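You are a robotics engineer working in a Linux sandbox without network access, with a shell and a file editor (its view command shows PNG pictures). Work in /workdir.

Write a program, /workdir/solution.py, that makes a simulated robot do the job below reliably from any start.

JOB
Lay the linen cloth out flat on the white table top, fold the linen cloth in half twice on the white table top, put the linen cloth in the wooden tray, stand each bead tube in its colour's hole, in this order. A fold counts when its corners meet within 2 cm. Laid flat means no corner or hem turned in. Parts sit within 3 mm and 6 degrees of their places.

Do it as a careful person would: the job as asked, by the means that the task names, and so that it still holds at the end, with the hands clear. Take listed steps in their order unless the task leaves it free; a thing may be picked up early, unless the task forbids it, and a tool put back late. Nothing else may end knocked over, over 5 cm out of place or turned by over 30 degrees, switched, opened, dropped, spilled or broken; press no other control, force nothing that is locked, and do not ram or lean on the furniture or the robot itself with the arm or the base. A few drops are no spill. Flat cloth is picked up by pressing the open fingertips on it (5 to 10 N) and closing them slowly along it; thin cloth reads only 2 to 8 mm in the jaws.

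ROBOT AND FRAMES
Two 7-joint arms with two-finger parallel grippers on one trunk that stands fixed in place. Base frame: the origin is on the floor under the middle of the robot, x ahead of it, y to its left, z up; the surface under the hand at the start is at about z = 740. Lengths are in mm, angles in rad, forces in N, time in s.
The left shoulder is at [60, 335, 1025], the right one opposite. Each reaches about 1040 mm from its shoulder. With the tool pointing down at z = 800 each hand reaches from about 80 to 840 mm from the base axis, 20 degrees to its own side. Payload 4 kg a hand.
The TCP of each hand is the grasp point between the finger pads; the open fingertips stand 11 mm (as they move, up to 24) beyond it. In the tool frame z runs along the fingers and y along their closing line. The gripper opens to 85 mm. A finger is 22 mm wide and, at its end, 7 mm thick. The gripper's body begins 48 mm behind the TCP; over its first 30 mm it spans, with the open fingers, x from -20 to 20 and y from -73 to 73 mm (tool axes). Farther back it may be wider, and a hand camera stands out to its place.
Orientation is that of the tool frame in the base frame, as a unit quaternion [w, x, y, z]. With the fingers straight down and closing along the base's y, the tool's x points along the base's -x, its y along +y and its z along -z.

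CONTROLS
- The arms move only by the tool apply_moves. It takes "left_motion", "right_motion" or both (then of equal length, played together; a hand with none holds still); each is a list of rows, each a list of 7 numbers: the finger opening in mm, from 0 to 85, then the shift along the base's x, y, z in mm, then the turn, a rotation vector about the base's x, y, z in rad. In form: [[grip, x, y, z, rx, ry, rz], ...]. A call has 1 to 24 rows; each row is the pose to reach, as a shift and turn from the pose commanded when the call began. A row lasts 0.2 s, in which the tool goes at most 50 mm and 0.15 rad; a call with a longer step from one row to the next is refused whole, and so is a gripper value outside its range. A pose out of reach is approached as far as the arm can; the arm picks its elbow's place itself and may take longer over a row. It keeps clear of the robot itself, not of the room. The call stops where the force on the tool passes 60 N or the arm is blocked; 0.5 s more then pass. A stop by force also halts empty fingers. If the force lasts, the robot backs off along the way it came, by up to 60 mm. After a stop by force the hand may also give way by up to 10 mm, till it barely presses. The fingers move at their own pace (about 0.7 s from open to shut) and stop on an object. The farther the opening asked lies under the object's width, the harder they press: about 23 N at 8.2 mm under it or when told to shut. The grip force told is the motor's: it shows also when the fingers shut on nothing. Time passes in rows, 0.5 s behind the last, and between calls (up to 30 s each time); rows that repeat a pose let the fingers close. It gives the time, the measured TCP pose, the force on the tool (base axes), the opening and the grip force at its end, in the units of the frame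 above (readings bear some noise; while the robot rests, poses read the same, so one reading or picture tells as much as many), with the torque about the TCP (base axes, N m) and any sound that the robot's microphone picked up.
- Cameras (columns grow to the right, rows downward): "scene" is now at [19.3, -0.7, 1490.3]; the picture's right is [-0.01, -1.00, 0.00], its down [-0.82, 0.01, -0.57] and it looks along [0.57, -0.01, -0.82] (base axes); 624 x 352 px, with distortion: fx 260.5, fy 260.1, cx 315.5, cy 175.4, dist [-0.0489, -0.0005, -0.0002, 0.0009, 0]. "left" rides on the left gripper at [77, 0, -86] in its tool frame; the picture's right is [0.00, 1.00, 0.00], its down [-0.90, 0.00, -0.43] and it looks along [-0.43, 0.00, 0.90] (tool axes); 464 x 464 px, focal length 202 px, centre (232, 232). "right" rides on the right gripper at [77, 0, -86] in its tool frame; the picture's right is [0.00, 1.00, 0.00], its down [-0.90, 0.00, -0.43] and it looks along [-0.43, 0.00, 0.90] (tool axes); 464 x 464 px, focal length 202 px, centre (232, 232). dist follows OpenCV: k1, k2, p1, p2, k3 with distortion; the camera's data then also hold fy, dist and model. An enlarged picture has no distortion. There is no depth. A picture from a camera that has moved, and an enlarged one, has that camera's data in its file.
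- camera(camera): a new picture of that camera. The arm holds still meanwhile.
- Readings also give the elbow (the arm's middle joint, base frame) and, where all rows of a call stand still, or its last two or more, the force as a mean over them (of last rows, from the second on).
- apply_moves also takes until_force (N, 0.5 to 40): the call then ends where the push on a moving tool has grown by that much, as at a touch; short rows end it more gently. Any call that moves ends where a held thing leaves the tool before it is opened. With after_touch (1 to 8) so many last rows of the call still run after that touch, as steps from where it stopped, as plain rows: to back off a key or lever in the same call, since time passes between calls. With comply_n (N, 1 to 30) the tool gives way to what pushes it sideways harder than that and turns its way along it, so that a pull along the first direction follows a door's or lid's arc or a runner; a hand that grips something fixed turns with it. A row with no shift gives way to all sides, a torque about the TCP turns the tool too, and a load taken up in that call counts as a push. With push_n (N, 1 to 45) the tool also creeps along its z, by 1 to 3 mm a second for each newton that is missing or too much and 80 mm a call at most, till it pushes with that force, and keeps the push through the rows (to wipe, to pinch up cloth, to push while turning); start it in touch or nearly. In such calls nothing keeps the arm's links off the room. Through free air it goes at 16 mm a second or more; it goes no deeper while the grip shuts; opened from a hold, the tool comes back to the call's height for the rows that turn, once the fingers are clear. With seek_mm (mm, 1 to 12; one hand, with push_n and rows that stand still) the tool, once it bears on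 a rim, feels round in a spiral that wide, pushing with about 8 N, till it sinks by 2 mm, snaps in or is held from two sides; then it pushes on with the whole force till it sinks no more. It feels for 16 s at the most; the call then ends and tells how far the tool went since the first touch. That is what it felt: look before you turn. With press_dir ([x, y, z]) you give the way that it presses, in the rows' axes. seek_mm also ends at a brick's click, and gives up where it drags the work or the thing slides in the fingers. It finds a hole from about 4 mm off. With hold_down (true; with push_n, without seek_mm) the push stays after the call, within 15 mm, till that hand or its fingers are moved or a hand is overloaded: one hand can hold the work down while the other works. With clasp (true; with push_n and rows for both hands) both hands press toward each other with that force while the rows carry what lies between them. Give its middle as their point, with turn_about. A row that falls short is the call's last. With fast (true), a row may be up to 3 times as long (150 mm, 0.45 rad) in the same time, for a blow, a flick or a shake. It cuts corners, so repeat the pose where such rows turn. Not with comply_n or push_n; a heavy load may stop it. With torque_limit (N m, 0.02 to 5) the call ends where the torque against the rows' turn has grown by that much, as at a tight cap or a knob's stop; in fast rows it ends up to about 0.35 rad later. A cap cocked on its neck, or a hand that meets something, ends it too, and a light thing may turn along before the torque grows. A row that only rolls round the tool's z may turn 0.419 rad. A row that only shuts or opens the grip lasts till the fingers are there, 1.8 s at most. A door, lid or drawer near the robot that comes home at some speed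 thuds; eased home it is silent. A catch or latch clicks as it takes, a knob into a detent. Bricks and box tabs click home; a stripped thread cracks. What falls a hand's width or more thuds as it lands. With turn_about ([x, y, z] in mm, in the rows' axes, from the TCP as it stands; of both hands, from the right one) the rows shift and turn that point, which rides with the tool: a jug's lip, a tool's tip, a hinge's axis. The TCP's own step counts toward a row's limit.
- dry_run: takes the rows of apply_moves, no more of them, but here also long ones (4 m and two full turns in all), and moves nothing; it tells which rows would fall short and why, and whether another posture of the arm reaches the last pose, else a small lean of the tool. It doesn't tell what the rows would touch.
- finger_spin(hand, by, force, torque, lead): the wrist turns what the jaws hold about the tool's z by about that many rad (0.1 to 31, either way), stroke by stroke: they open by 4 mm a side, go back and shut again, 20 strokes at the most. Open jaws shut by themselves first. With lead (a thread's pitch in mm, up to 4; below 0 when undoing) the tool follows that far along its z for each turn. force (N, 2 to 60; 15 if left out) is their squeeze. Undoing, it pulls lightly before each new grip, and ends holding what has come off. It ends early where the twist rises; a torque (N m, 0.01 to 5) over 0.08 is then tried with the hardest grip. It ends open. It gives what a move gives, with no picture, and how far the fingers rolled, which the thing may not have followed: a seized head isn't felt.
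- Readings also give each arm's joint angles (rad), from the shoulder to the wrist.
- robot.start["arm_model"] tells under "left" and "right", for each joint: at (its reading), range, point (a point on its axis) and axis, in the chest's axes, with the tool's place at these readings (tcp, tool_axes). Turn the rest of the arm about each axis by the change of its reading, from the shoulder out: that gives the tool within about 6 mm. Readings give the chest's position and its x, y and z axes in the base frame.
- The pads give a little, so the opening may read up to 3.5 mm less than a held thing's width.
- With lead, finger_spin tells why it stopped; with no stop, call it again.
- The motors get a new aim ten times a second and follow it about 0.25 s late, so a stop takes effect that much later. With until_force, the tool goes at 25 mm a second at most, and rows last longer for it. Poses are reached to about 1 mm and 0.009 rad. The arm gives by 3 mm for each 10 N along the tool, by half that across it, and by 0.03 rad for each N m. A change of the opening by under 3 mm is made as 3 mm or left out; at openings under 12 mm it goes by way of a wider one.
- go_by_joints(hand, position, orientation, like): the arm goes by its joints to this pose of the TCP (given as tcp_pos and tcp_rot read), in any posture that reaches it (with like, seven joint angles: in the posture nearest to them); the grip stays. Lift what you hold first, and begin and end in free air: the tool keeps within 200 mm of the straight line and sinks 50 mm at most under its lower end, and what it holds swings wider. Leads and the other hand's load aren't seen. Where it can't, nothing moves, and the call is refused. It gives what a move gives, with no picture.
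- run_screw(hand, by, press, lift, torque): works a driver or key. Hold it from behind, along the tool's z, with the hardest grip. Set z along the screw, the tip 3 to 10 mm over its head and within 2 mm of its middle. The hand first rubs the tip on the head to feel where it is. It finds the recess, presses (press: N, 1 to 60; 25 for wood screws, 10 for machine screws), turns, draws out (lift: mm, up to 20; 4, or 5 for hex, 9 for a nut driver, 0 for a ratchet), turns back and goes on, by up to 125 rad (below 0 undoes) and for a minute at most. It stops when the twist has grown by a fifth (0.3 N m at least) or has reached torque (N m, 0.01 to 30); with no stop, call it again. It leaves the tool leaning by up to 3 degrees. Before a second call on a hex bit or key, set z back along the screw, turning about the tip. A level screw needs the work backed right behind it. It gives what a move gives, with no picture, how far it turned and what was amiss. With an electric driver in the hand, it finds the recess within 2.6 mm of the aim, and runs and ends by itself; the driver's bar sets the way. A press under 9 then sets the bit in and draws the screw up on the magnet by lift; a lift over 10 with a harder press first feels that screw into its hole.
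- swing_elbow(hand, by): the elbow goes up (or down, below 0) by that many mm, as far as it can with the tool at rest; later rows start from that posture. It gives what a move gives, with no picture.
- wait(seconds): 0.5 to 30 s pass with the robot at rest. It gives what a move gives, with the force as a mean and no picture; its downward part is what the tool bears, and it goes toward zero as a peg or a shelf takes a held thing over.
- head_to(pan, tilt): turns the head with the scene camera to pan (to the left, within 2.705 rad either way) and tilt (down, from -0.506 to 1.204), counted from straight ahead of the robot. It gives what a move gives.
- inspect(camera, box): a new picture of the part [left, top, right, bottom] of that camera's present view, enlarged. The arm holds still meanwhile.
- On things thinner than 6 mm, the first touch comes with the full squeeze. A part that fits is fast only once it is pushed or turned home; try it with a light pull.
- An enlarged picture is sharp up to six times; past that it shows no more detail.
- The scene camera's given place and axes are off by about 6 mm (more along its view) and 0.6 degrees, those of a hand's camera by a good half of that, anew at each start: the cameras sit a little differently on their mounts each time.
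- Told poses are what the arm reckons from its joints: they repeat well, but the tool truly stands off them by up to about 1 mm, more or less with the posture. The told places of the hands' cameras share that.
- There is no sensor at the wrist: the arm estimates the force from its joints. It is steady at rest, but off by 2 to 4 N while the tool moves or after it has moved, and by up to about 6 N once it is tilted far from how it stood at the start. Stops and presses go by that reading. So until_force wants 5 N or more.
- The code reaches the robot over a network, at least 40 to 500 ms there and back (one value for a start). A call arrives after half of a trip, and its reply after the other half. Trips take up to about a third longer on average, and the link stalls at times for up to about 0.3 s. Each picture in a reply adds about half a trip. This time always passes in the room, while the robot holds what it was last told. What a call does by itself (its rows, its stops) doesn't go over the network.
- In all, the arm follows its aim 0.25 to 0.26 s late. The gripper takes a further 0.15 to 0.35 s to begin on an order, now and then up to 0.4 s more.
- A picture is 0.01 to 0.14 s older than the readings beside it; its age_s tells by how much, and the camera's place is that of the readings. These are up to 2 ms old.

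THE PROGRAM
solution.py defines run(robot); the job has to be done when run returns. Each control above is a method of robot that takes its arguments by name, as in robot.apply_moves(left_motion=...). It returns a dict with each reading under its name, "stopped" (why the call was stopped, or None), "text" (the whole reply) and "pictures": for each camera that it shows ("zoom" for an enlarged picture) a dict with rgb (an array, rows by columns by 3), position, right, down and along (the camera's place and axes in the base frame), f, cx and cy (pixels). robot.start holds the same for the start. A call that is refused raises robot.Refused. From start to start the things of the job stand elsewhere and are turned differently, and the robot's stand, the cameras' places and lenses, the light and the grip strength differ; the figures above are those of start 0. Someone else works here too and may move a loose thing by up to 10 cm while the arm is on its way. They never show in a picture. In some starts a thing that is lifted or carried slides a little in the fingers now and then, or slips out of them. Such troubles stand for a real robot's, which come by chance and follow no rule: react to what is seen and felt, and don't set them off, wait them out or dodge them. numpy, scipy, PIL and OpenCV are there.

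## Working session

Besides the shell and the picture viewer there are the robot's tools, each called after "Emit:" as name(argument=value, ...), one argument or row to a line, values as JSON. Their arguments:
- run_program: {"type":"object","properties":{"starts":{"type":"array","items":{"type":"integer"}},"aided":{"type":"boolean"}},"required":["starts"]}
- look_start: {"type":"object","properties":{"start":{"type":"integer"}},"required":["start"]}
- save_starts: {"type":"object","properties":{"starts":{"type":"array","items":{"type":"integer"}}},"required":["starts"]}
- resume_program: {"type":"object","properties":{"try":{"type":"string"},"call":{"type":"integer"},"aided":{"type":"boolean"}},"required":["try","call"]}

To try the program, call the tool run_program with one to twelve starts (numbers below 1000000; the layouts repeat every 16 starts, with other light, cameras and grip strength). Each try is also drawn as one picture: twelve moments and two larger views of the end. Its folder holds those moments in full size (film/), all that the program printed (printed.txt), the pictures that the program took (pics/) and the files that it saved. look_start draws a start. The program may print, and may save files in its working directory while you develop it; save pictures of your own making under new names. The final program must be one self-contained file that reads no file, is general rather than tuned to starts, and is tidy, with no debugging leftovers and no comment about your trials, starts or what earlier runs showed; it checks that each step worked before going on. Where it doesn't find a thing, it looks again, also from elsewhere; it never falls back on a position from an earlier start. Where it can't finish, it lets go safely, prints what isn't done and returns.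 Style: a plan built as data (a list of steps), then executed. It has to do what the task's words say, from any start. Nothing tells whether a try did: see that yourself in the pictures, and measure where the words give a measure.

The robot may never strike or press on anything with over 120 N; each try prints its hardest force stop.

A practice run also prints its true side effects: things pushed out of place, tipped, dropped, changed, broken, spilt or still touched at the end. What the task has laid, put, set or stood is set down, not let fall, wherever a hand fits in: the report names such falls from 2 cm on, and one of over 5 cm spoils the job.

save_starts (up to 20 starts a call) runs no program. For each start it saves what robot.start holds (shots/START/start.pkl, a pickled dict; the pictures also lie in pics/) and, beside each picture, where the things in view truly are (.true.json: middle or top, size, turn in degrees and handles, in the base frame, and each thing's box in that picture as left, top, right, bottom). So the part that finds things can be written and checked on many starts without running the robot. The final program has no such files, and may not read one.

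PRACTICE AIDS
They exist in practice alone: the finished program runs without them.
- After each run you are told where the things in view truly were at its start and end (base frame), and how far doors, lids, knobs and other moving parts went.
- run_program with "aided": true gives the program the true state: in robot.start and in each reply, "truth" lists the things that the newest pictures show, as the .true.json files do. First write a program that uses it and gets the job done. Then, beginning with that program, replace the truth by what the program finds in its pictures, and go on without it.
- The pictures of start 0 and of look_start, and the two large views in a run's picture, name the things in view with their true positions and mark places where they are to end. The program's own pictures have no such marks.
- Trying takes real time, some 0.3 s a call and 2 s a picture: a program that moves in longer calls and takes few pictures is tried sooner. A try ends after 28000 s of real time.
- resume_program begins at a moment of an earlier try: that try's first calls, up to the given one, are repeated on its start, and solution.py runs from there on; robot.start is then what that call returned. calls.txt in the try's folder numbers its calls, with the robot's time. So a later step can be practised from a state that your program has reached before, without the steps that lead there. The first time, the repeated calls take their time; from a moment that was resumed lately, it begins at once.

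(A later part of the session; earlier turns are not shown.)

View /tmp/a.png

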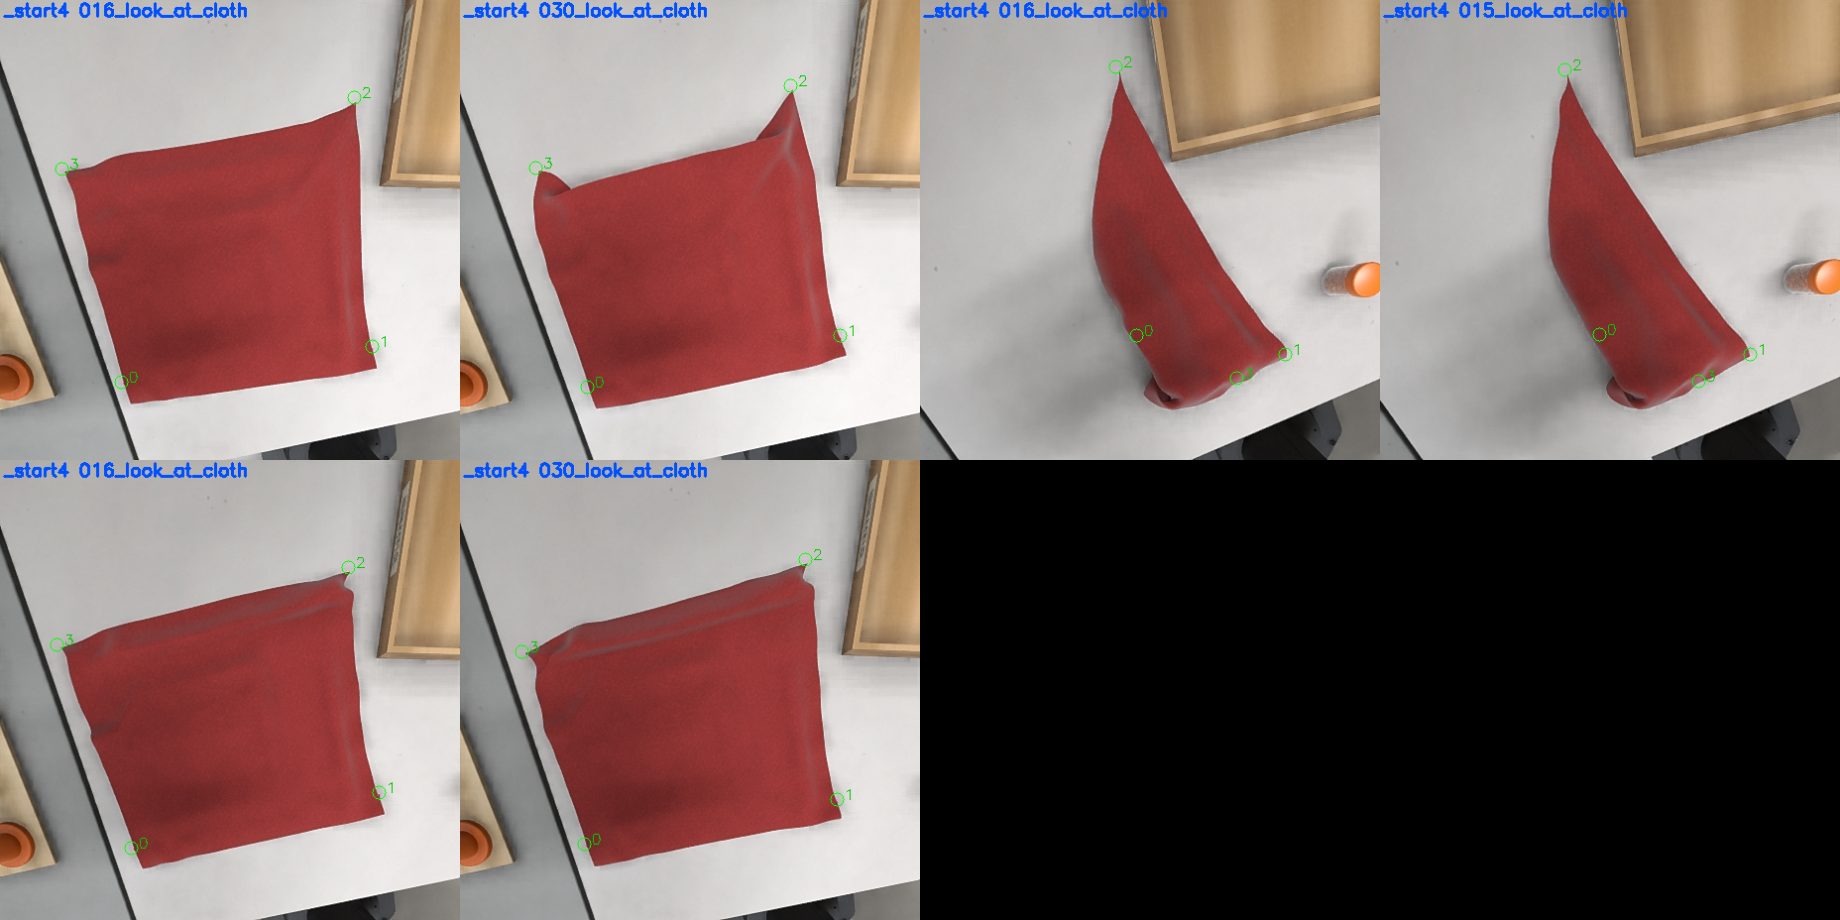

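```bash
cd /workdir; wc -l src/* dev/*; cat src/a_head.py src/b_geom.py
```

```text
    60 src/a_head.py
   135 src/b_geom.py
    94 src/c_picture.py
   118 src/d_things.py
   119 src/e_outline.py
   226 src/f_arms.py
   149 src/g_bench.py
   135 src/h_handle.py
   228 src/i_flat.py
   257 src/j_folds.py
   160 src/k_tubes.py
    65 src/l_plan.py
   103 dev/base.py
     2 dev/brief.sh
   114 dev/common.py
    66 dev/hook.py
    22 dev/kin.py
     3 dev/last.sh
    23 dev/layouts.py
    14 dev/load.py
     1 dev/mk.sh
    16 dev/mont.py
    78 dev/mot.py
    32 dev/plan_test.py
    12 dev/states.py
    20 dev/view.py
    47 dev/vis.py
  2299 total
"""Lay a cloth flat, fold it twice, put it in the tray, and stand the bead tubes in their holes.

Lengths are in mm and angles in rad, in the robot's base frame. The file goes from geometry over
pictures and arm moves to the skills of the job; PLAN, at the end, lists the steps that run() executes.
"""
import heapq
from collections import Counter
from dataclasses import dataclass, replace
from functools import partial
from typing import Callable

import cv2
import numpy as np
from scipy.ndimage import gaussian_filter1d, maximum_filter1d
from scipy.optimize import least_squares
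from scipy.spatial.transform import Rotation

# The robot.
HANDS = ("left", "right")
SIDE = {"left": 1, "right": -1}
SHOULDER = {"left": np.array([60., 335., 1025.]), "right": np.array([60., -335., 1025.])}
TIP_BEYOND_TCP = 24.
WRIST_BEHIND_TIP = 333.5
EASY_REACH, FULL_REACH = 680., 710.       # from shoulder to wrist
CAMERA_ON_TOOL = np.array([77., 0., -86.])
CAMERA_AXES = np.array([[0., 1., 0.], [-.9027, 0., -.4302], [-.4302, 0., .9027]]).T
HAND_CAMERA = {"f": 202., "cx": 232., "cy": 232.}
HAND_MOUNT_DOUBT = np.array([2.5, 2.5, 5., .005, .005, .005])      # how far a camera's told place and axes may be off
HEAD_MOUNT_DOUBT = np.array([5., 5., 9., .009, .009, .009])
ELBOW_UP = [-.6, .3, -.6, 1.9, .2, .9, 0.]

# The things of the job.
TABLE_Z = 740.
TABLE_SIZE = (680., 625.)
CLOTH_SIDE = 276.
TRAY_SIZE = (234., 184.)
TRAY_INNER = 174.
TRAY_FLOOR_Z, RACK_Z = 745., 768.
HOLE_PITCH, HOLES_FROM_TRAY = 46., 117.
RING_RADII = (14.3, 20.3)
CAP_RADIUS, TUBE_HEIGHT = 12., 56.
CAP_Z = TABLE_Z + TUBE_HEIGHT
HOLE_FLOOR_Z = 746.
HUES = {"orange": 23., "green": 127., "blue": 227., "pink": 328.}
WOOD_HUE = 32.
NEIGHBOUR_GAP, NEIGHBOUR_TOP = 55., 930.  # things on the table to the left stand this far off and this high


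class Trouble(Exception):
    """A step did not come out as it should."""


class Slip(Trouble):
    """What a hand held has left its fingers."""


class Spoiled(Trouble):
    """The cloth no longer lies as the steps so far should have left it."""


# ---------------------------------------------------------------- geometry

def norm(v):
    return float(np.linalg.norm(v))


def unit(v):
    return np.asarray(v, float) / max(norm(v), 1e-9)


def heading(angle):
    return np.array([np.cos(angle), np.sin(angle)])


def bearing(v):
    return float(np.arctan2(v[1], v[0]))


def left_of(v):
    return np.array([-v[1], v[0]])


def turned(v, angle):
    return np.cos(angle) * v + np.sin(angle) * np.stack([-v[..., 1], v[..., 0]], -1)


def cross(a, b):
    return a[..., 0] * b[..., 1] - a[..., 1] * b[..., 0]


def wrap(angle):
    return (angle + np.pi) % (2 * np.pi) - np.pi


def at_height(p, z):
    p = np.asarray(p, float)[..., :2]
    return np.concatenate([p, np.full(p.shape[:-1] + (1,), float(z))], -1)


def turn(vector):
    return Rotation.from_rotvec(vector).as_matrix()


def turn_between(start, end):
    return Rotation.from_matrix(end @ start.T).as_rotvec()


def fit_line(points):
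    """A point and the direction of the line through the points; strays count little."""
    weights = np.ones(len(points))
    for _ in range(6):
        middle = weights @ points / weights.sum()
        direction = np.linalg.svd((points - middle) * np.sqrt(weights)[:, None], full_matrices=False)[2][0]
        weights = 1 / (1 + (cross(points - middle, direction) / 1.5) ** 2) ** 2
    return middle, direction * np.sign(direction @ (points[-1] - points[0]))


def meeting(line_a, line_b):
    (p, u), (q, v) = line_a, line_b
    return p + u * cross(q - p, v) / (cross(u, v) or 1e-9)


def fit_circle(points, guess, radius):
    """Middle and radius of the circle through the points, and the share of them that lie on it."""
    def misses(x):
        return np.linalg.norm(points - x[:2], axis=1) - x[2]
    fit = least_squares(misses, [*guess, radius], loss="cauchy", f_scale=.25)
    return fit.x[:2], fit.x[2], float(np.mean(np.abs(misses(fit.x)) < .6))


def polygon_area(points):
    return abs(cross(points, np.roll(points, -1, 0)).sum()) / 2


@dataclass
class Table:
    """The white top, by its near left corner and the ways to the right and to the back."""
    corner: np.ndarray
    back: np.ndarray

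    @property
    def right(self):
        return -left_of(self.back)

    @property
    def middle(self):
        return self.point(TABLE_SIZE[0] / 2, TABLE_SIZE[1] / 2)

    def point(self, across, depth):
        return self.corner + across * self.right + depth * self.back

    def place(self, p):
        d = np.asarray(p)[..., :2] - self.corner
        return np.stack([d @ self.right, d @ self.back], -1)

    def holds(self, p, margin=0.):
        place = self.place(p)
        return np.all((place > margin) & (place < np.array(TABLE_SIZE) - margin), -1)

    def outline(self):
        return np.array([self.point(a * TABLE_SIZE[0], b * TABLE_SIZE[1]) for a in (0, 1) for b in (0, 1)])


@dataclass
class Tray:
    """The tray, by the middle of its well and the way from there to its rack."""
    middle: np.ndarray
    to_rack: np.ndarray

    @property
    def rack(self):
        return self.middle + HOLES_FROM_TRAY * self.to_rack

    def hole(self, colour):
        return self.rack - rank_of(colour) * HOLE_PITCH * left_of(self.to_rack)

    def place(self, p):
        d = np.asarray(p)[..., :2] - self.middle
        return np.stack([d @ self.to_rack, d @ left_of(self.to_rack)], -1)

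    def distance(self, p):
        """How far points lie outside the tray's footprint; below zero inside."""
        over = np.abs(self.place(p) - [(TRAY_SIZE[0] - TRAY_SIZE[1]) / 2, 0]) - np.array(TRAY_SIZE) / 2
        return np.linalg.norm(np.maximum(over, 0), axis=-1) + np.minimum(over.max(-1), 0)

    def inside(self, p):
        """How far points lie inside the well's walls; below zero outside."""
        return TRAY_INNER / 2 - np.abs(self.place(p)).max(-1)


def rank_of(colour):
    """The place of a colour's hole in the rack's row, in pitches from its middle."""
    return list(HUES).index(colour) - 1.5
```

```bash
cd /workdir; cat src/e_outline.py src/f_arms.py
```

```text
# ---------------------------------------------------------------- finding the cloth

@dataclass
class Corner:
    """A convex corner of the cloth's outline."""
    index: int          # of its point on the outline
    point: np.ndarray
    tip: np.ndarray     # where its two edges would meet
    inward: np.ndarray
    angle: float        # between its edges, in degrees
    legs: tuple         # how far each edge runs straight

    @property
    def blunt(self):
        return norm(self.tip - self.point)

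    @property
    def likeness(self):
        """How much it looks like one of the cloth's own four corners, from 0 to 1."""
        return float(np.exp(-((self.angle - 88) / 17) ** 2 - (max(self.blunt - 3, 0) / 4) ** 2) * min(min(self.legs) / 45, 1))


class Cloth:
    """The cloth as it lies: its outline, anticlockwise with a point every mm, and the outline's corners."""

    def __init__(self, outline):
        self.outline = outline
        self.area = polygon_area(outline)
        self.middle = (outline.mean(0) + np.array(cv2.minAreaRect(outline.astype(np.float32))[0])) / 2
        before, after = outline - np.roll(outline, 10, 0), np.roll(outline, -10, 0) - outline
        bend = np.arctan2(cross(before, after), (before * after).sum(1))
        sharpest = (bend > .45) & (bend >= maximum_filter1d(bend, 25, mode="wrap"))
        self.corners = [self.corner_at(index) for index in np.flatnonzero(sharpest)]

    def depth_of(self, p):
        """How far a point lies inside the outline; below zero outside."""
        return cv2.pointPolygonTest(self.outline.astype(np.float32), (float(p[0]), float(p[1])), True)

    def stretch(self, start, end):
        """The points of the outline from one index on to another."""
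        return self.outline[(start + np.arange((end - start) % len(self.outline) + 1)) % len(self.outline)]

    def corner_at(self, index):
        lines, legs = [], []
        for way in (-1, 1):
            edge = self.outline[(index + way * np.arange(4, 300)) % len(self.outline)]
            leg = next((k for k in range(12, len(edge), 3) if np.abs(sag(edge[:k])).max() > 1.5 + .02 * k), len(edge))
            lines.append(fit_line(edge[:min(leg - 2, 36)]))
            legs.append(leg + 2)
        point, tip = self.outline[index], meeting(*lines)
        angle = np.degrees(np.arccos(np.clip(lines[0][1] @ lines[1][1], -1, 1)))
        inward = unit(lines[0][1] + lines[1][1] + .05 * left_of(lines[1][1]))
        return Corner(index, point, tip if norm(tip - point) < 40 else point - 40 * inward, inward, angle, tuple(legs))

    def four_corners(self):
        """The four points of the outline that span the largest quadrilateral, anticlockwise, as indices."""
        count = len(self.outline)
        box = cv2.boxPoints(cv2.minAreaRect(self.outline.astype(np.float32)))
        picks = sorted(int(np.linalg.norm(self.outline - p, axis=1).argmin()) for p in box)
        for k in list(range(4)) * 2:
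            a, b = picks[k - 1], picks[(k + 1) % 4]
            picks[k] = (a + int(np.argmin(sag(self.stretch(a, b))))) % count
        return picks

    def is_open(self):
        """Whether all four of its own corners lie out, however wavy it is between them."""
        picks = self.four_corners()
        sides = np.linalg.norm(self.outline[picks] - self.outline[np.roll(picks, 1)], axis=1)
        return self.area > .72 * CLOTH_SIDE ** 2 and sides.min() > 220 and sides.max() < CLOTH_SIDE + 20 \
            and all(corner.blunt < 7 and 45 < corner.angle < 115 for corner in map(self.corner_at, picks))

    def frame(self, way):
        """Where the lines of its four sides meet, facing this way: near left, near right, far right, far left."""
        picks = self.four_corners()
        sides = [self.stretch(picks[k], picks[(k + 1) % 4]) for k in range(4)]
        if min(map(len, sides)) < 30:
            raise Spoiled("the cloth does not show four sides")
        lines = [fit_line(side[len(side) // 12:-len(side) // 12]) for side in sides]
        near = int(np.argmax([left_of(direction) @ way for _, direction in lines]))
        return np.array([meeting(lines[(near + k - 1) % 4], lines[(near + k) % 4]) for k in range(4)])

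    def flaw(self):
        """What keeps it from lying flat, or None."""
        picks = self.four_corners()
        points = self.outline[picks]
        sides = np.linalg.norm(points - np.roll(points, 1, 0), axis=1)
        if self.area < .93 * CLOTH_SIDE ** 2 or sides.min() < CLOTH_SIDE - 18:
            return "it is not spread out"
        if max(np.abs(sag(self.stretch(picks[k - 1], picks[k]))).max() for k in range(4)) > 13:
            return "a hem is turned in"
        if any(corner.blunt > 5 or not 70 < corner.angle < 106 for corner in map(self.corner_at, picks)):
            return "a corner is turned in"
        return None


def sag(points):
    """How far each point lies to the left of the chord from the first to the last."""
    return cross(unit(points[-1] - points[0]), points - points[0])


def find_cloth(view, middle, half, table=None, z=TABLE_Z + 1):
    """The largest patch of the cloth's colour round the middle, as it shows against the table top."""
    step = 1. if half > 150 else .5
    image, places = view.from_above(middle, half, z, step)
    mask = closed(cloth_mask(image), 3)
    if table is not None:
        mask &= table.holds(places, -NEIGHBOUR_GAP)
    contours = cv2.findContours(mask, cv2.RETR_EXTERNAL, cv2.CHAIN_APPROX_NONE)[0]
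    if not contours or max(map(cv2.contourArea, contours)) * step ** 2 < 1500:
        return None
    columns, rows = max(contours, key=cv2.contourArea)[:, 0].T
    points = gaussian_filter1d(places[rows, columns], 1 / step, axis=0, mode="wrap")
    if cross(points, np.roll(points, -1, 0)).sum() < 0:
        points = points[::-1]
    points = np.vstack([points, points[:1]])
    run = np.concatenate([[0], np.cumsum(np.linalg.norm(np.diff(points, axis=0), axis=1))])
    return Cloth(np.stack([np.interp(np.arange(0, run[-1]), run, column) for column in points.T], 1))


# ---------------------------------------------------------------- moving the arms

@dataclass(frozen=True)
class Pose:
    """Where a hand's fingertips are, the bearing of its camera's side, and how its fingers lean from straight down."""
    hand: str
    tip: np.ndarray
    yaw: float
    lean: np.ndarray

    @property
    def axes(self):
        return turn([self.lean[1], -self.lean[0], 0]) @ turn([0, 0, self.yaw]) @ np.diag([1., -1., -1.])

    @property
    def tcp(self):
        return self.tip - TIP_BEYOND_TCP * self.axes[:, 2]

    @property
    def reach(self):
        return norm(self.tip - WRIST_BEHIND_TIP * self.axes[:, 2] - SHOULDER[self.hand])

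    @property
    def twist(self):
        """The yaw, counted from the way out from the shoulder."""
        return wrap(self.yaw - outward(self.hand, self.tip))

    def at(self, p=None, z=None):
        return replace(self, tip=at_height(self.tip if p is None else p, self.tip[2] if z is None else z))

    def shifted(self, way, z=None):
        return self.at(self.tip[:2] + way, z)

    def swung(self, angle):
        """The same pose, turned about the upright through its fingertips."""
        return replace(self, yaw=self.yaw + angle, lean=turned(self.lean, angle))

    def within(self, reach=FULL_REACH):
        """The same pose, leaning outward as far as the arm needs."""
        pose, out = self, heading(outward(self.hand, self.tip))
        while pose.reach > reach and norm(pose.lean) < 1.3:
            pose = replace(pose, lean=pose.lean + .02 * out)
        return pose

    def numbers(self):
        return np.array([*self.tip, outward(self.hand, self.tip) + self.twist, *self.lean])

    def hull(self, opening):
        """Points on the outside of the fingers, the gripper's body, the camera and the wrist."""
        boxes = ((11, opening / 2 + 7, 0), (14, opening / 2 + 24, -40), (20, 73, -72), (45, 45, -160), (45, 45, -330))
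        points = [(a * x, b * y, z) for x, y, z in boxes for a in (-1, 0, 1) for b in (-1, -.5, 0, .5, 1)]
        points += [(100, y, z) for y in (-25, 25) for z in (-100, -140)]
        return self.tip + np.array(points, float) @ self.axes.T


def outward(hand, p):
    return bearing(np.asarray(p)[:2] - SHOULDER[hand][:2])


def upright(hand, p, z, yaw):
    return Pose(hand, at_height(p, z), yaw, np.zeros(2))


def level_pose(hand, p, z, yaw, least=0.):
    """The pose that leans least while both fingertips stay at one height, or None if none is in reach."""
    way = heading(yaw) * np.sign(np.cos(yaw - outward(hand, p)))
    for lean in np.arange(least, .95, .03):
        pose = Pose(hand, at_height(p, z), yaw, lean * way)
        if max(pose.reach, pose.at(z=z + 70).reach) < FULL_REACH:
            return pose
    return None


def viewpoint(hand, target, distance, twist=0.):
    """A pose whose camera sees the target past the fingers, their tips that far from it."""
    out = outward(hand, target)
    for lean in np.arange(.12, 1.1, .03):
        pose = Pose(hand, target, out + twist, lean * heading(out))
        pose = replace(pose, tip=target - pose.axes @ [50, 0, distance])
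        if pose.reach < EASY_REACH:
            break
    return pose


def park_pose(hand):
    return Pose(hand, np.array([330., SIDE[hand] * 470, 1000.]), 0., np.array([.1, 0.]))


class Arms:
    """The robot's two arms and three cameras."""

    def __init__(self, robot):
        self.robot = robot
        self.reading = robot.start
        self.opening = {hand: 85. if self.gap(hand) > 30 else 0. for hand in HANDS}
        self.mounts = {camera: np.zeros(6) for camera in (*HANDS, "scene")}
        self.head = robot.start["pictures"].get("scene")

    def call(self, control, **arguments):
        try:
            reply = getattr(self.robot, control)(**arguments)
        except self.robot.Refused as refusal:
            raise Trouble(f"{control} was refused: {refusal}") from refusal
        if "left_tcp_pos" in reply:
            self.reading = reply
        return reply

    def gap(self, hand):
        return self.reading[hand + "_finger_gap"]

    def pose(self, hand):
        axes = Rotation.from_quat(np.roll(self.reading[hand + "_tcp_rot"], -1)).as_matrix()
        lean = unit(axes[:2, 2]) * np.arccos(np.clip(-axes[2, 2], -1, 1))
        yaw = bearing(turn([-lean[1], lean[0], 0]) @ axes[:, 0])
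        return Pose(hand, self.reading[hand + "_tcp_pos"] + TIP_BEYOND_TCP * axes[:, 2], yaw, lean)

    def rows(self, motions, **options):
        """Play rows as they are; a stop that was not asked for is trouble."""
        reply = self.call("apply_moves", **as_arguments(motions), **options)
        self.opening.update({hand: float(rows[-1][0]) for hand, rows in motions.items()})
        if "left the tool" in (reply["stopped"] or ""):
            raise Slip("what was held has left the fingers")
        if reply["stopped"] and "until_force" not in options:
            raise Trouble(f"a move was stopped: {reply['stopped']}")
        return bool(reply["stopped"])

    def way_through(self, stations, step, turn_step):
        stations = [station if isinstance(station, list) else [station] for station in stations]
        way = [[self.pose(pose.hand) for pose in stations[0]]]
        for station in stations:
            way += poses_between(way[-1], station, step, turn_step)
        return way

    def rows_along(self, way, opening):
        return {start.hand: [[self.opening[start.hand] if opening is None else opening,
                              *(pose.tcp - start.tcp), *turn_between(start.axes, pose.axes)] for pose in later]
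                for start, *later in zip(*way)}

    def move(self, *stations, opening=None, step=45., **options):
        """Go through stations, each a pose or a list of poses, one for each moving hand. True if a touch ended it."""
        way = self.way_through(stations, step, .14)
        for first in range(0, len(way) - 1, 24):
            if self.rows(self.rows_along(way[first:first + 25], opening), **options):
                return True
        for pose in way[-1]:
            if norm(self.pose(pose.hand).tip - pose.tip) > 25:
                raise Trouble(f"the {pose.hand} hand fell short of its aim")
        return False

    def could_move(self, *stations):
        """Whether the arms would get through these stations without meeting their limits or each other."""
        motions = self.rows_along(self.way_through(stations, 500., 1.5)[:25], None)
        try:
            text = self.call("dry_run", **as_arguments(motions))["text"]
            print("dry", text[:230]) if "fall short" in text else None  #D
            return "fall short" not in text
        except Trouble:
            return False

    def way_to(self, poses, height=860.):
        """The stations of the safe way to these poses: up, across, and down."""
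        here = [self.pose(pose.hand) for pose in poses]
        heights = [max(a.tip[2], b.tip[2], height) for a, b in zip(here, poses)]
        return [[pose.at(z=z).within() for pose, z in zip(ends, heights)] for ends in (here, poses)] + [list(poses)]

    def travel(self, *poses, opening=None, height=860.):
        self.move(*self.way_to(poses, height), opening=opening)

    def park(self, *hands):
        away = [park_pose(hand) for hand in hands or HANDS if norm(self.pose(hand).tip - park_pose(hand).tip) > 20]
        if away:
            self.travel(*away)

    def reset(self, hand):
        """Park the hand with its elbow up and its wrist in the middle of its range."""
        pose = park_pose(hand)
        self.call("go_by_joints", hand=hand, position=pose.tcp.tolist(), like=ELBOW_UP,
                  orientation=np.roll(Rotation.from_matrix(pose.axes).as_quat(), 1).tolist())

    def grip(self, hands, opening):
        self.rows({hand: [[opening, 0, 0, 0, 0, 0, 0]] for hand in hands})

    def rise(self, hands, height=30.):
        self.rows({hand: [[self.opening[hand], 0, 0, height * k / 2, 0, 0, 0] for k in (1, 2)] for hand in hands})

    def view(self, camera):
        picture = self.call("camera", camera=camera)["pictures"][camera]
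        if camera == "scene":
            self.head = picture
        return View(picture, camera, self.mounts[camera])

    def close_view(self, camera, points):
        """An enlarged picture of the part of the camera's view that holds these points."""
        if camera == "scene":
            whole = View(self.head) if self.head else self.view(camera)
        else:
            pose = self.pose(camera)
            right, down, along = (pose.axes @ CAMERA_AXES).T
            whole = View({**HAND_CAMERA, "position": pose.tcp + pose.axes @ CAMERA_ON_TOOL, "right": right,
                          "down": down, "along": along, "rgb": np.empty((464, 464, 0))})
        pixels = whole.pixel(points)
        low = np.clip(pixels.min(0), 0, whole.size - 40)
        high = np.clip(pixels.max(0), low + 40, whole.size)
        reply = self.call("inspect", camera=camera, box=[int(x) for x in (*low, *high)])
        return View(reply["pictures"]["zoom"], camera, self.mounts[camera])


def as_arguments(motions):
    return {hand + "_motion": np.array(rows, float).tolist() for hand, rows in motions.items()}


def poses_between(starts, ends, step, turn_step):
    """The stations from one to the next, near enough to each other for one row each."""
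    changes = [end.numbers() - start.numbers() for start, end in zip(starts, ends)]
    count = max(max((norm(d[:3]) + TIP_BEYOND_TCP * norm(d[4:])) / step, (abs(d[3]) + norm(d[4:])) / turn_step) for d in changes)
    stations = []
    for share in np.linspace(0, 1, int(count) + 2)[1:]:
        numbers = [start.numbers() + share * d for start, d in zip(starts, changes)]
        stations.append([Pose(start.hand, n[:3], n[3], n[4:]) for start, n in zip(starts, numbers)])
    return stations


def around(p, z, radius):
    return at_height(np.asarray(p)[:2] + radius * heading(np.arange(8) * np.pi / 4).T, z)
```

```bash
cd /workdir; cat src/h_handle.py src/i_flat.py
```

```text
# ---------------------------------------------------------------- looking at the cloth and taking hold of it

DOWN = [0, 0, -1]
CORNER_LAY = ((20, 400), (50, 350), (170, 230), (290, 110), (360, 35), (400, 12))       # depth and height of the hand


def look_at_cloth(bench):
    """The cloth, from as straight above as the left hand gets; the tray and the tubes are found again with it."""
    arms, table = bench.arms, bench.table

    def find(view):
        return find_cloth(view, table.middle, 520, table)

    cloth = find(bench.look_over()) or bench.search(find)
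    for margin in (45, 110):
        if cloth is None:
            break
        middle, half = cloth.middle, min(np.linalg.norm(cloth.outline - cloth.middle, axis=1).max() + margin, 300)
        arms.travel(viewpoint("left", at_height(middle, TABLE_Z), min(1.2 * half, 280)), opening=85)
        view = arms.close_view("left", around(middle, TABLE_Z, half))
        cloth = find_cloth(view, middle, half + 60, table)
        if cloth and np.all(view.shows(at_height(cloth.outline + (cloth.outline - cloth.middle) / 25, TABLE_Z))):
            bench.cloth = cloth
            report(bench, cloth)  #D
            return cloth
    raise Trouble("the cloth was not found")


def pinch_options(bench, hand, p, ridge, opening, slack=.8, z=TABLE_Z):
    """Poses that pinch up a ridge along about this bearing at p, with their costs, the best first."""
    options = []
    for off in np.arange(-slack, slack + .01, .1):
        for yaw in (ridge + off, ridge + off + np.pi):
            pose = level_pose(hand, p, z, yaw)
            if pose and abs(pose.twist) < 2.35 and bench.has_room(pose, opening):
                options.append((abs(off) + 1.5 * norm(pose.lean) + .1 * abs(pose.twist), pose))
    return sorted(options, key=lambda option: option[0])


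def clearance(left, right, opening):
    return np.linalg.norm(left.hull(opening)[:, None] - right.hull(opening), axis=-1).min()


def hover(pose, height=55.):
    return pose.at(z=pose.tip[2] + height)


def skim(pose):
    """The pose with its lowest edge just above the cloth."""
    return hover(pose, 8 + 11 * np.sin(norm(pose.lean)))


def pinch(bench, poses, opening, force):
    """Press the open fingertips on the cloth, close them along it, and lift a little. True if all hold cloth."""
    arms, hands = bench.arms, [pose.hand for pose in poses]
    bench.cloth = None
    arms.move(*[[hover(pose) for pose in poses]] * 2, [skim(pose) for pose in poses], opening=opening)
    openings = [opening] * 4 + list(np.arange(opening - 10, 11, -10)) + [0, 0]
    arms.rows({hand: [[grip, 0, 0, 0, 0, 0, 0] for grip in openings] for hand in hands}, push_n=force, press_dir=DOWN)
    arms.rise(hands)
    print("pinched", [(hand, arms.gap(hand)) for hand in hands])  #D
    return all(holds_cloth(arms, hand) for hand in hands)


def holds_cloth(arms, hand):
    return arms.opening[hand] == 0 and arms.gap(hand) > 1.


def release(arms, poses, opening):
    """Open the fingers just above the table and lift them clear."""
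    arms.move(*[[hover(pose, abs(pose.axes[2, 1]) * opening / 2) for pose in poses]] * 4, opening=opening)
    arms.rise([pose.hand for pose in poses], 40)


def press_open(arms, hands, opening, way=np.zeros(2)):
    """Open the fingers while they press on the cloth, so that they spread the ridge they made."""
    grips = [0, 0, 0, *np.linspace(14, opening, int(opening / 11)), opening, opening]
    arms.rows({hand: [[grip, *(way * grip / 2), 0, 0, 0, 0] for grip in grips] for hand in hands}, push_n=6, press_dir=DOWN)
    arms.rise(hands, 50)


def wipe(bench, *stations, step=6.):
    """Press the shut fingers on the cloth at the first station and draw it along through the others."""
    arms, hands = bench.arms, [pose.hand for pose in stations[0]]
    bench.cloth = None
    arms.park(*(hand for hand in HANDS if hand not in hands)) if len(hands) < 2 else None
    arms.move(*arms.way_to([hover(pose) for pose in stations[0]], 820.), [skim(pose) for pose in stations[0]], opening=0)
    way = [stations[0]] * 4
    for station in stations[1:]:
        way += poses_between(way[-1], station, step, .14)
    for first in range(0, len(way) - 1, 24):
        arms.rows(arms.rows_along(way[first:first + 25], 0), push_n=4, press_dir=DOWN)
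    arms.rise(hands, 50)


def stroke(bench, p, way, z=TABLE_Z):
    """Smooth the cloth with one hand's shut fingers, from p along a way."""
    options = [(cost + (hand == "right"), pose) for hand in HANDS
               for cost, pose in pinch_options(bench, hand, p, bearing(way) + np.pi / 2, 0, 1.5, z)
               if bench.has_room(pose.shifted(way), 0, 3.) and pose.shifted(way).reach < FULL_REACH + 10]
    if options:
        pose = min(options, key=lambda option: option[0])[1]
        print("  stroke", pose.hand, bench.table.place(p), round(norm(way)))  #D
        wipe(bench, [pose], [pose.shifted(way)])


def lay_by_one_hand(bench, hand, yaw=None):
    """Hang the cloth from one hand and lay it down along the lane, so that its lowest corner comes free."""
    arms, now = bench.arms, bench.arms.pose(hand)
    places = [(bench.table.point(bench.lane(), depth), TABLE_Z + height) for depth, height in CORNER_LAY]
    yaw = outward(hand, places[-1][0]) + np.clip(now.twist, -2, 2) if yaw is None else yaw
    stations = [upright(hand, p, z, yaw).within(700) for p, z in places]
    arms.move(now.at(z=stations[0].tip[2]).within(), stations[0], stations[0], step=40)
    arms.move(*stations[1:], step=28)
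    release(arms, stations[-1:], 46)


def set_cloth_down(bench):
    """Lay whatever cloth the hands still hold on the lane."""
    arms, table = bench.arms, bench.table
    poses = [arms.pose(hand) for hand in HANDS if holds_cloth(arms, hand)]
    if not poses:
        return
    middle = np.mean([pose.tip for pose in poses], 0)
    if middle[2] < TABLE_Z + 60 and table.holds(middle, 30):
        release(arms, poses, 46)
    elif len(poses) == 1:
        arms.park(*(hand for hand in HANDS if hand != poses[0].hand))
        lay_by_one_hand(bench, poses[0].hand)
    else:
        low = [pose.shifted(table.point(bench.lane(), 280) - middle[:2], TABLE_Z + 25).within() for pose in poses]
        arms.move([pose.at(z=max(middle[2], TABLE_Z + 100)).within() for pose in poses], low, step=30)
        release(arms, low, 46)


# ---------------------------------------------------------------- laying the cloth flat

CORNER_DEPTH, CORNER_OPENING = 28., 46.
HEM_SPAN = CLOTH_SIDE - 62.
HEM_LAY = ((0, 290), (30, 250), (130, 160), (220, 70), (270, 25), (300, 10))       # depth and height of the hands
FLAT_ROUNDS = 16


@dataclass
class Hold:
    """A corner of the outline, the pose that pinches it, and the hand's yaw when the corner is laid down."""
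    corner: Corner
    pose: Pose
    final_yaw: float


def pinch_place(table, corner):
    """Where to pinch a corner: a little way in, or farther if it hangs over the table's edge."""
    places = (corner.point + (CORNER_DEPTH + more - min(corner.blunt, 8)) * corner.inward for more in range(0, 61, 10))
    return next((p for p in places if table.holds(p, 14)), None)


def hold_options(bench, hand, corner, final_place, final_inward):
    options = []
    p = pinch_place(bench.table, corner)
    for cost, pose in () if p is None else pinch_options(bench, hand, p, bearing(corner.inward), CORNER_OPENING):
        final = upright(hand, final_place, TABLE_Z + 10, pose.yaw + bearing(final_inward) - bearing(corner.inward)).within()
        if abs(final.twist) < 2.4 and bench.has_room(final, CORNER_OPENING):
            options.append((cost + .1 * abs(final.twist - pose.twist), Hold(corner, pose, final.yaw)))
    return options[:16:2]


def lay_place(bench, depth, way, across=0.):
    """A place on the lane; way is 1 when the cloth is laid away from the robot and -1 when toward it."""
    return bench.table.point(bench.lane() + across, depth if way > 0 else 345 - depth)


def trust(corner, hints):
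    """How likely a corner is one of the cloth's own, by its looks and by what was let go or missed near it."""
    near = [weight for p, weight in hints if norm(corner.point - p) < 50]
    return max([corner.likeness, *near]) + min([0., *near])


def hem_worth(cloth, first, second, hints):
    """How likely two corners end one hem; the two that were laid last are worth less."""
    length = norm(second.point - first.point)
    crooked = np.abs(sag(cloth.stretch(first.index, second.index))).max()
    trusts = trust(first, hints), trust(second, hints)
    hem = np.exp(-((length - CLOTH_SIDE + 8) / 28) ** 2 - (crooked / 35) ** 2) * max(trusts)
    across = min(trusts) * (length > CLOTH_SIDE + 12)
    again = all(any(norm(corner.point - p) < 50 and weight > 0 for p, weight in hints) for corner in (first, second))
    return sum(trusts) + 1.2 * hem - 1.2 * across - 1.1 * again + min(length, 260) / 260 - crooked / 150


def choose_pair(bench, cloth, hints):
    """The two corners that most likely end a hem and that the hands can take, with the way to lay them."""
    table, choices = bench.table, []
    pairs = [(hem_worth(cloth, first, second, hints), first, second) for first in cloth.corners for second in cloth.corners
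             if 135 < norm(second.point - first.point) < 335]
    for worth, first, second in sorted(pairs, key=lambda pair: -pair[0])[:10]:
        for way, corners in ((1, (second, first)), (-1, (first, second))):
            swing = abs(wrap(bearing(way * table.back) - bearing(-left_of(second.point - first.point))))
            if swing > 2.1 or worth < .6:
                continue
            lefts, rights = (hold_options(bench, hand, corner, lay_place(bench, 300, way, -SIDE[hand] * HEM_SPAN / 2),
                                          SIDE[hand] * table.right - way * table.back) for hand, corner in zip(HANDS, corners))
            options = sorted(((a + b, [left, right]) for a, left in lefts for b, right in rights), key=lambda option: option[0])
            for cost, holds in options:
                if clearance(holds[0].pose, holds[1].pose, CORNER_OPENING) > 42:
                    choices.append((worth - .15 * swing - .15 * cost - .05 * (way < 0), holds, way))
                    break
    for value, holds, way in sorted(choices, key=lambda choice: -choice[0])[:4]:
        if value > .6 and bench.arms.could_move(*bench.arms.way_to([skim(hold.pose) for hold in holds])):
            return holds, way
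    return None


def choose_corner(bench, cloth, hints):
    """The outlying corner that is most likely one of the cloth's own and that a hand can take."""
    best = (-np.inf, None)
    for corner in cloth.corners + [cloth.corner_at(index) for index in cloth.four_corners()]:
        worth = trust(corner, hints) + .3 * np.exp(-corner.blunt / 4) + norm(corner.point - cloth.middle) / 150
        for hand in HANDS:
            for cost, hold in hold_options(bench, hand, corner, lay_place(bench, 400, 1), -bench.table.back):
                value = worth - .2 * cost - .1 * (hand == "right")
                if value > best[0]:
                    best = (value, hold)
    return best[1]


def take_corners(bench, holds):
    """Look at each corner closely and pinch it; a hand that comes up empty tries again, farther in."""
    arms, poses = bench.arms, []
    arms.park(*(hand for hand in HANDS if hand != holds[0].pose.hand)) if len(holds) < 2 else None
    arms.travel(*(replace(hold.pose, tip=hold.pose.tip - hold.pose.axes @ [25, 0, 100]) for hold in holds), opening=60)
    for hold in holds:
        pose, corner = hold.pose, hold.corner
        near = find_cloth(arms.close_view(pose.hand, around(corner.point, TABLE_Z, 90)), corner.point, 110)
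        again = min(near.corners, key=lambda other: norm(other.point - corner.point), default=None) if near else None
        if again and norm(again.point - corner.point) < 25 and pinch_place(bench.table, again) is not None:
            pose = pose.at(pinch_place(bench.table, again))
        elif near is None or near.depth_of(pose.tip) < 0:
            raise Slip("the corner is not where it was")
        poses.append(pose)
    if not pinch(bench, poses, CORNER_OPENING, 9):
        deeper = [pose.shifted(12 * hold.corner.inward) for pose, hold in zip(poses, holds) if not holds_cloth(arms, pose.hand)]
        if not pinch(bench, deeper, CORNER_OPENING + 8, 10):
            raise Slip("the pinch came up empty")


def lay_by_hem(bench, holds, way):
    """Hang the cloth from both hands with the hem between them taut, and lay it down along the lane."""
    arms = bench.arms

    def hands_at(depth, height, span):
        return [upright(hand, lay_place(bench, depth, way, -SIDE[hand] * span / 2), TABLE_Z + height, hold.final_yaw).within(700)
                for hand, hold in zip(HANDS, holds)]

    left, right = map(arms.pose, HANDS)
    span, middle, along = norm(left.tip - right.tip), (left.tip + right.tip)[:2] / 2, unit((left.tip - right.tip)[:2])
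    slack = max(min(span, HEM_SPAN) - 30, min(span, 150))
    arms.move([pose.at(middle + SIDE[pose.hand] * along * min(span, slack + 15) / 2, TABLE_Z + 210).within() for pose in (left, right)],
              hands_at(*HEM_LAY[0], max(slack, 150)), step=40)
    arms.move(hands_at(*HEM_LAY[0], HEM_SPAN), step=8, until_force=5)
    span = norm(arms.pose("left").tip - arms.pose("right").tip)
    print("span", round(span), [arms.gap(hand) for hand in HANDS])  #D
    stations = [hands_at(depth, height, span) for depth, height in HEM_LAY[1:]]
    arms.move(*stations, step=25)
    release(arms, stations[-1], CORNER_OPENING)


def shake_out(bench, cloth):
    """Pinch up a little of the top layer well inside the outline, and lay the cloth down anew from there."""
    options = []
    for p in cloth.middle + 22 * (np.mgrid[-5:6, -5:6].reshape(2, -1).T):
        depth = cloth.depth_of(p)
        if depth > 20 and bench.table.holds(p, 25):
            z = TRAY_FLOOR_Z + 12 if bench.tray.inside(p) > 0 else TABLE_Z + 6
            options += [(cost - min(depth, 40) / 20 - norm(p - cloth.middle) / 150, pose) for hand in HANDS
                        for cost, pose in pinch_options(bench, hand, p, outward(hand, p), 30, 0., z)]
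    if not options:
        raise Trouble("no part of the cloth is in reach")
    pose = min(options, key=lambda option: option[0])[1]
    print("  ACT shake", pose.hand, bench.table.place(pose.tip))  #D
    bench.arms.park(*(hand for hand in HANDS if hand != pose.hand))
    bench.arms.travel(hover(pose), opening=30)
    if pinch(bench, [pose], 30, 6) or pinch(bench, [pose], 50, 9):
        lay_by_one_hand(bench, pose.hand)


def spread_once(bench, cloth, hints, hands):
    """One lay: by two corners, by one, or from inside, as far as they offer. Gives the hints for the next."""
    arms = bench.arms
    pair = choose_pair(bench, cloth, hints) if hands > 1 else None
    holds = pair[0] if pair else [choose_corner(bench, cloth, hints) if hands else None]
    try:
        if holds[0] is None:
            shake_out(bench, cloth)
            return []
        report(bench, cloth, holds, pair and pair[1])  #D
        take_corners(bench, holds)
        if pair:
            lay_by_hem(bench, *pair)
        else:
            lay_by_one_hand(bench, holds[0].pose.hand, holds[0].final_yaw)
    except Trouble as trouble:
        print("TROUBLE", trouble)  #D
        missed = [(hold.corner.point, -.4) for hold in holds if hold and not holds_cloth(arms, hold.pose.hand)]
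        recover(bench)
        return hints + missed
    return [(arms.pose(hold.pose.hand).tip[:2], .85 * trust(hold.corner, hints)) for hold in holds]


def square_for(bench, corners):
    """Where four corners belong: on the nearest square of the cloth's size that fits on the lane."""
    places = bench.table.place(corners)
    middle = places.mean(0)
    spokes = np.arctan2(*(places - middle).T[::-1]) - np.pi / 4
    skew = np.angle(np.exp(4j * spokes).sum()) / 4
    spokes = np.round((spokes - skew) / (np.pi / 2)) * np.pi / 2 + np.pi / 4
    width = bench.free_width(middle[1] + 160)
    skew = np.clip(skew, *np.array([-1, 1]) * np.clip((width - 16) / CLOTH_SIDE - 1, 0, .15))
    half = CLOTH_SIDE / 2 * (np.cos(skew) + abs(np.sin(skew)))
    middle = np.maximum(np.minimum(middle, (width - half - 8, 215)), (half + 7, half + 12))
    return bench.table.point(*(middle + CLOTH_SIDE / np.sqrt(2) * heading(spokes + skew).T).T[..., None])


def smooth(bench, cloth):
    """Draw each corner of the open cloth out to its place. False if that is too far."""
    corners = [cloth.corner_at(index) for index in cloth.four_corners()]
    points = np.array([corner.point for corner in corners])
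    square = square_for(bench, points)
    if np.linalg.norm(square - points, axis=1).max() > 75:
        return False
    strokes = []
    for corner, aim in zip(corners, square):
        out, way = unit(aim - square.mean(0)), aim - corner.point
        if way @ out > 3 or way @ out > -4 and (corner.angle < 80 or corner.blunt > 4):
            strokes.append((way @ out, corner.point + 30 * corner.inward, way + (5 + max(abs(cross(way, out)) / 2 - way @ out, 0)) * out))
    for _, p, way in sorted(strokes, key=lambda item: -item[0]):
        stroke(bench, p, way)
    return bool(strokes)


def lies_on_lane(bench, cloth):
    return np.all(bench.table.holds(cloth.outline, -3)) and bench.tray.distance(cloth.outline).min() > -3


def lay_flat(bench):
    hints, best, idle, smoothed = [], 0., 0, 0
    for _ in range(FLAT_ROUNDS):
        cloth = look_at_cloth(bench)
        if clear_lane(bench):
            cloth = look_at_cloth(bench)
        if cloth.flaw() is None and lies_on_lane(bench, cloth) and first_ridge(bench, cloth):
            return
        if smoothed < 3 and cloth.is_open() and smooth(bench, cloth):
            smoothed += 1
            continue
        share = cloth.area / CLOTH_SIDE ** 2
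        idle, best, smoothed = 0 if share > min(best + .06, .66) else idle + 1, max(best, share), 0
        hands = 2 if idle < 2 else 1 if idle == 2 else 0
        hints = spread_once(bench, cloth, hints, hands)
        if not hands:
            best = 0.
    raise Trouble("the cloth does not lie flat")
```

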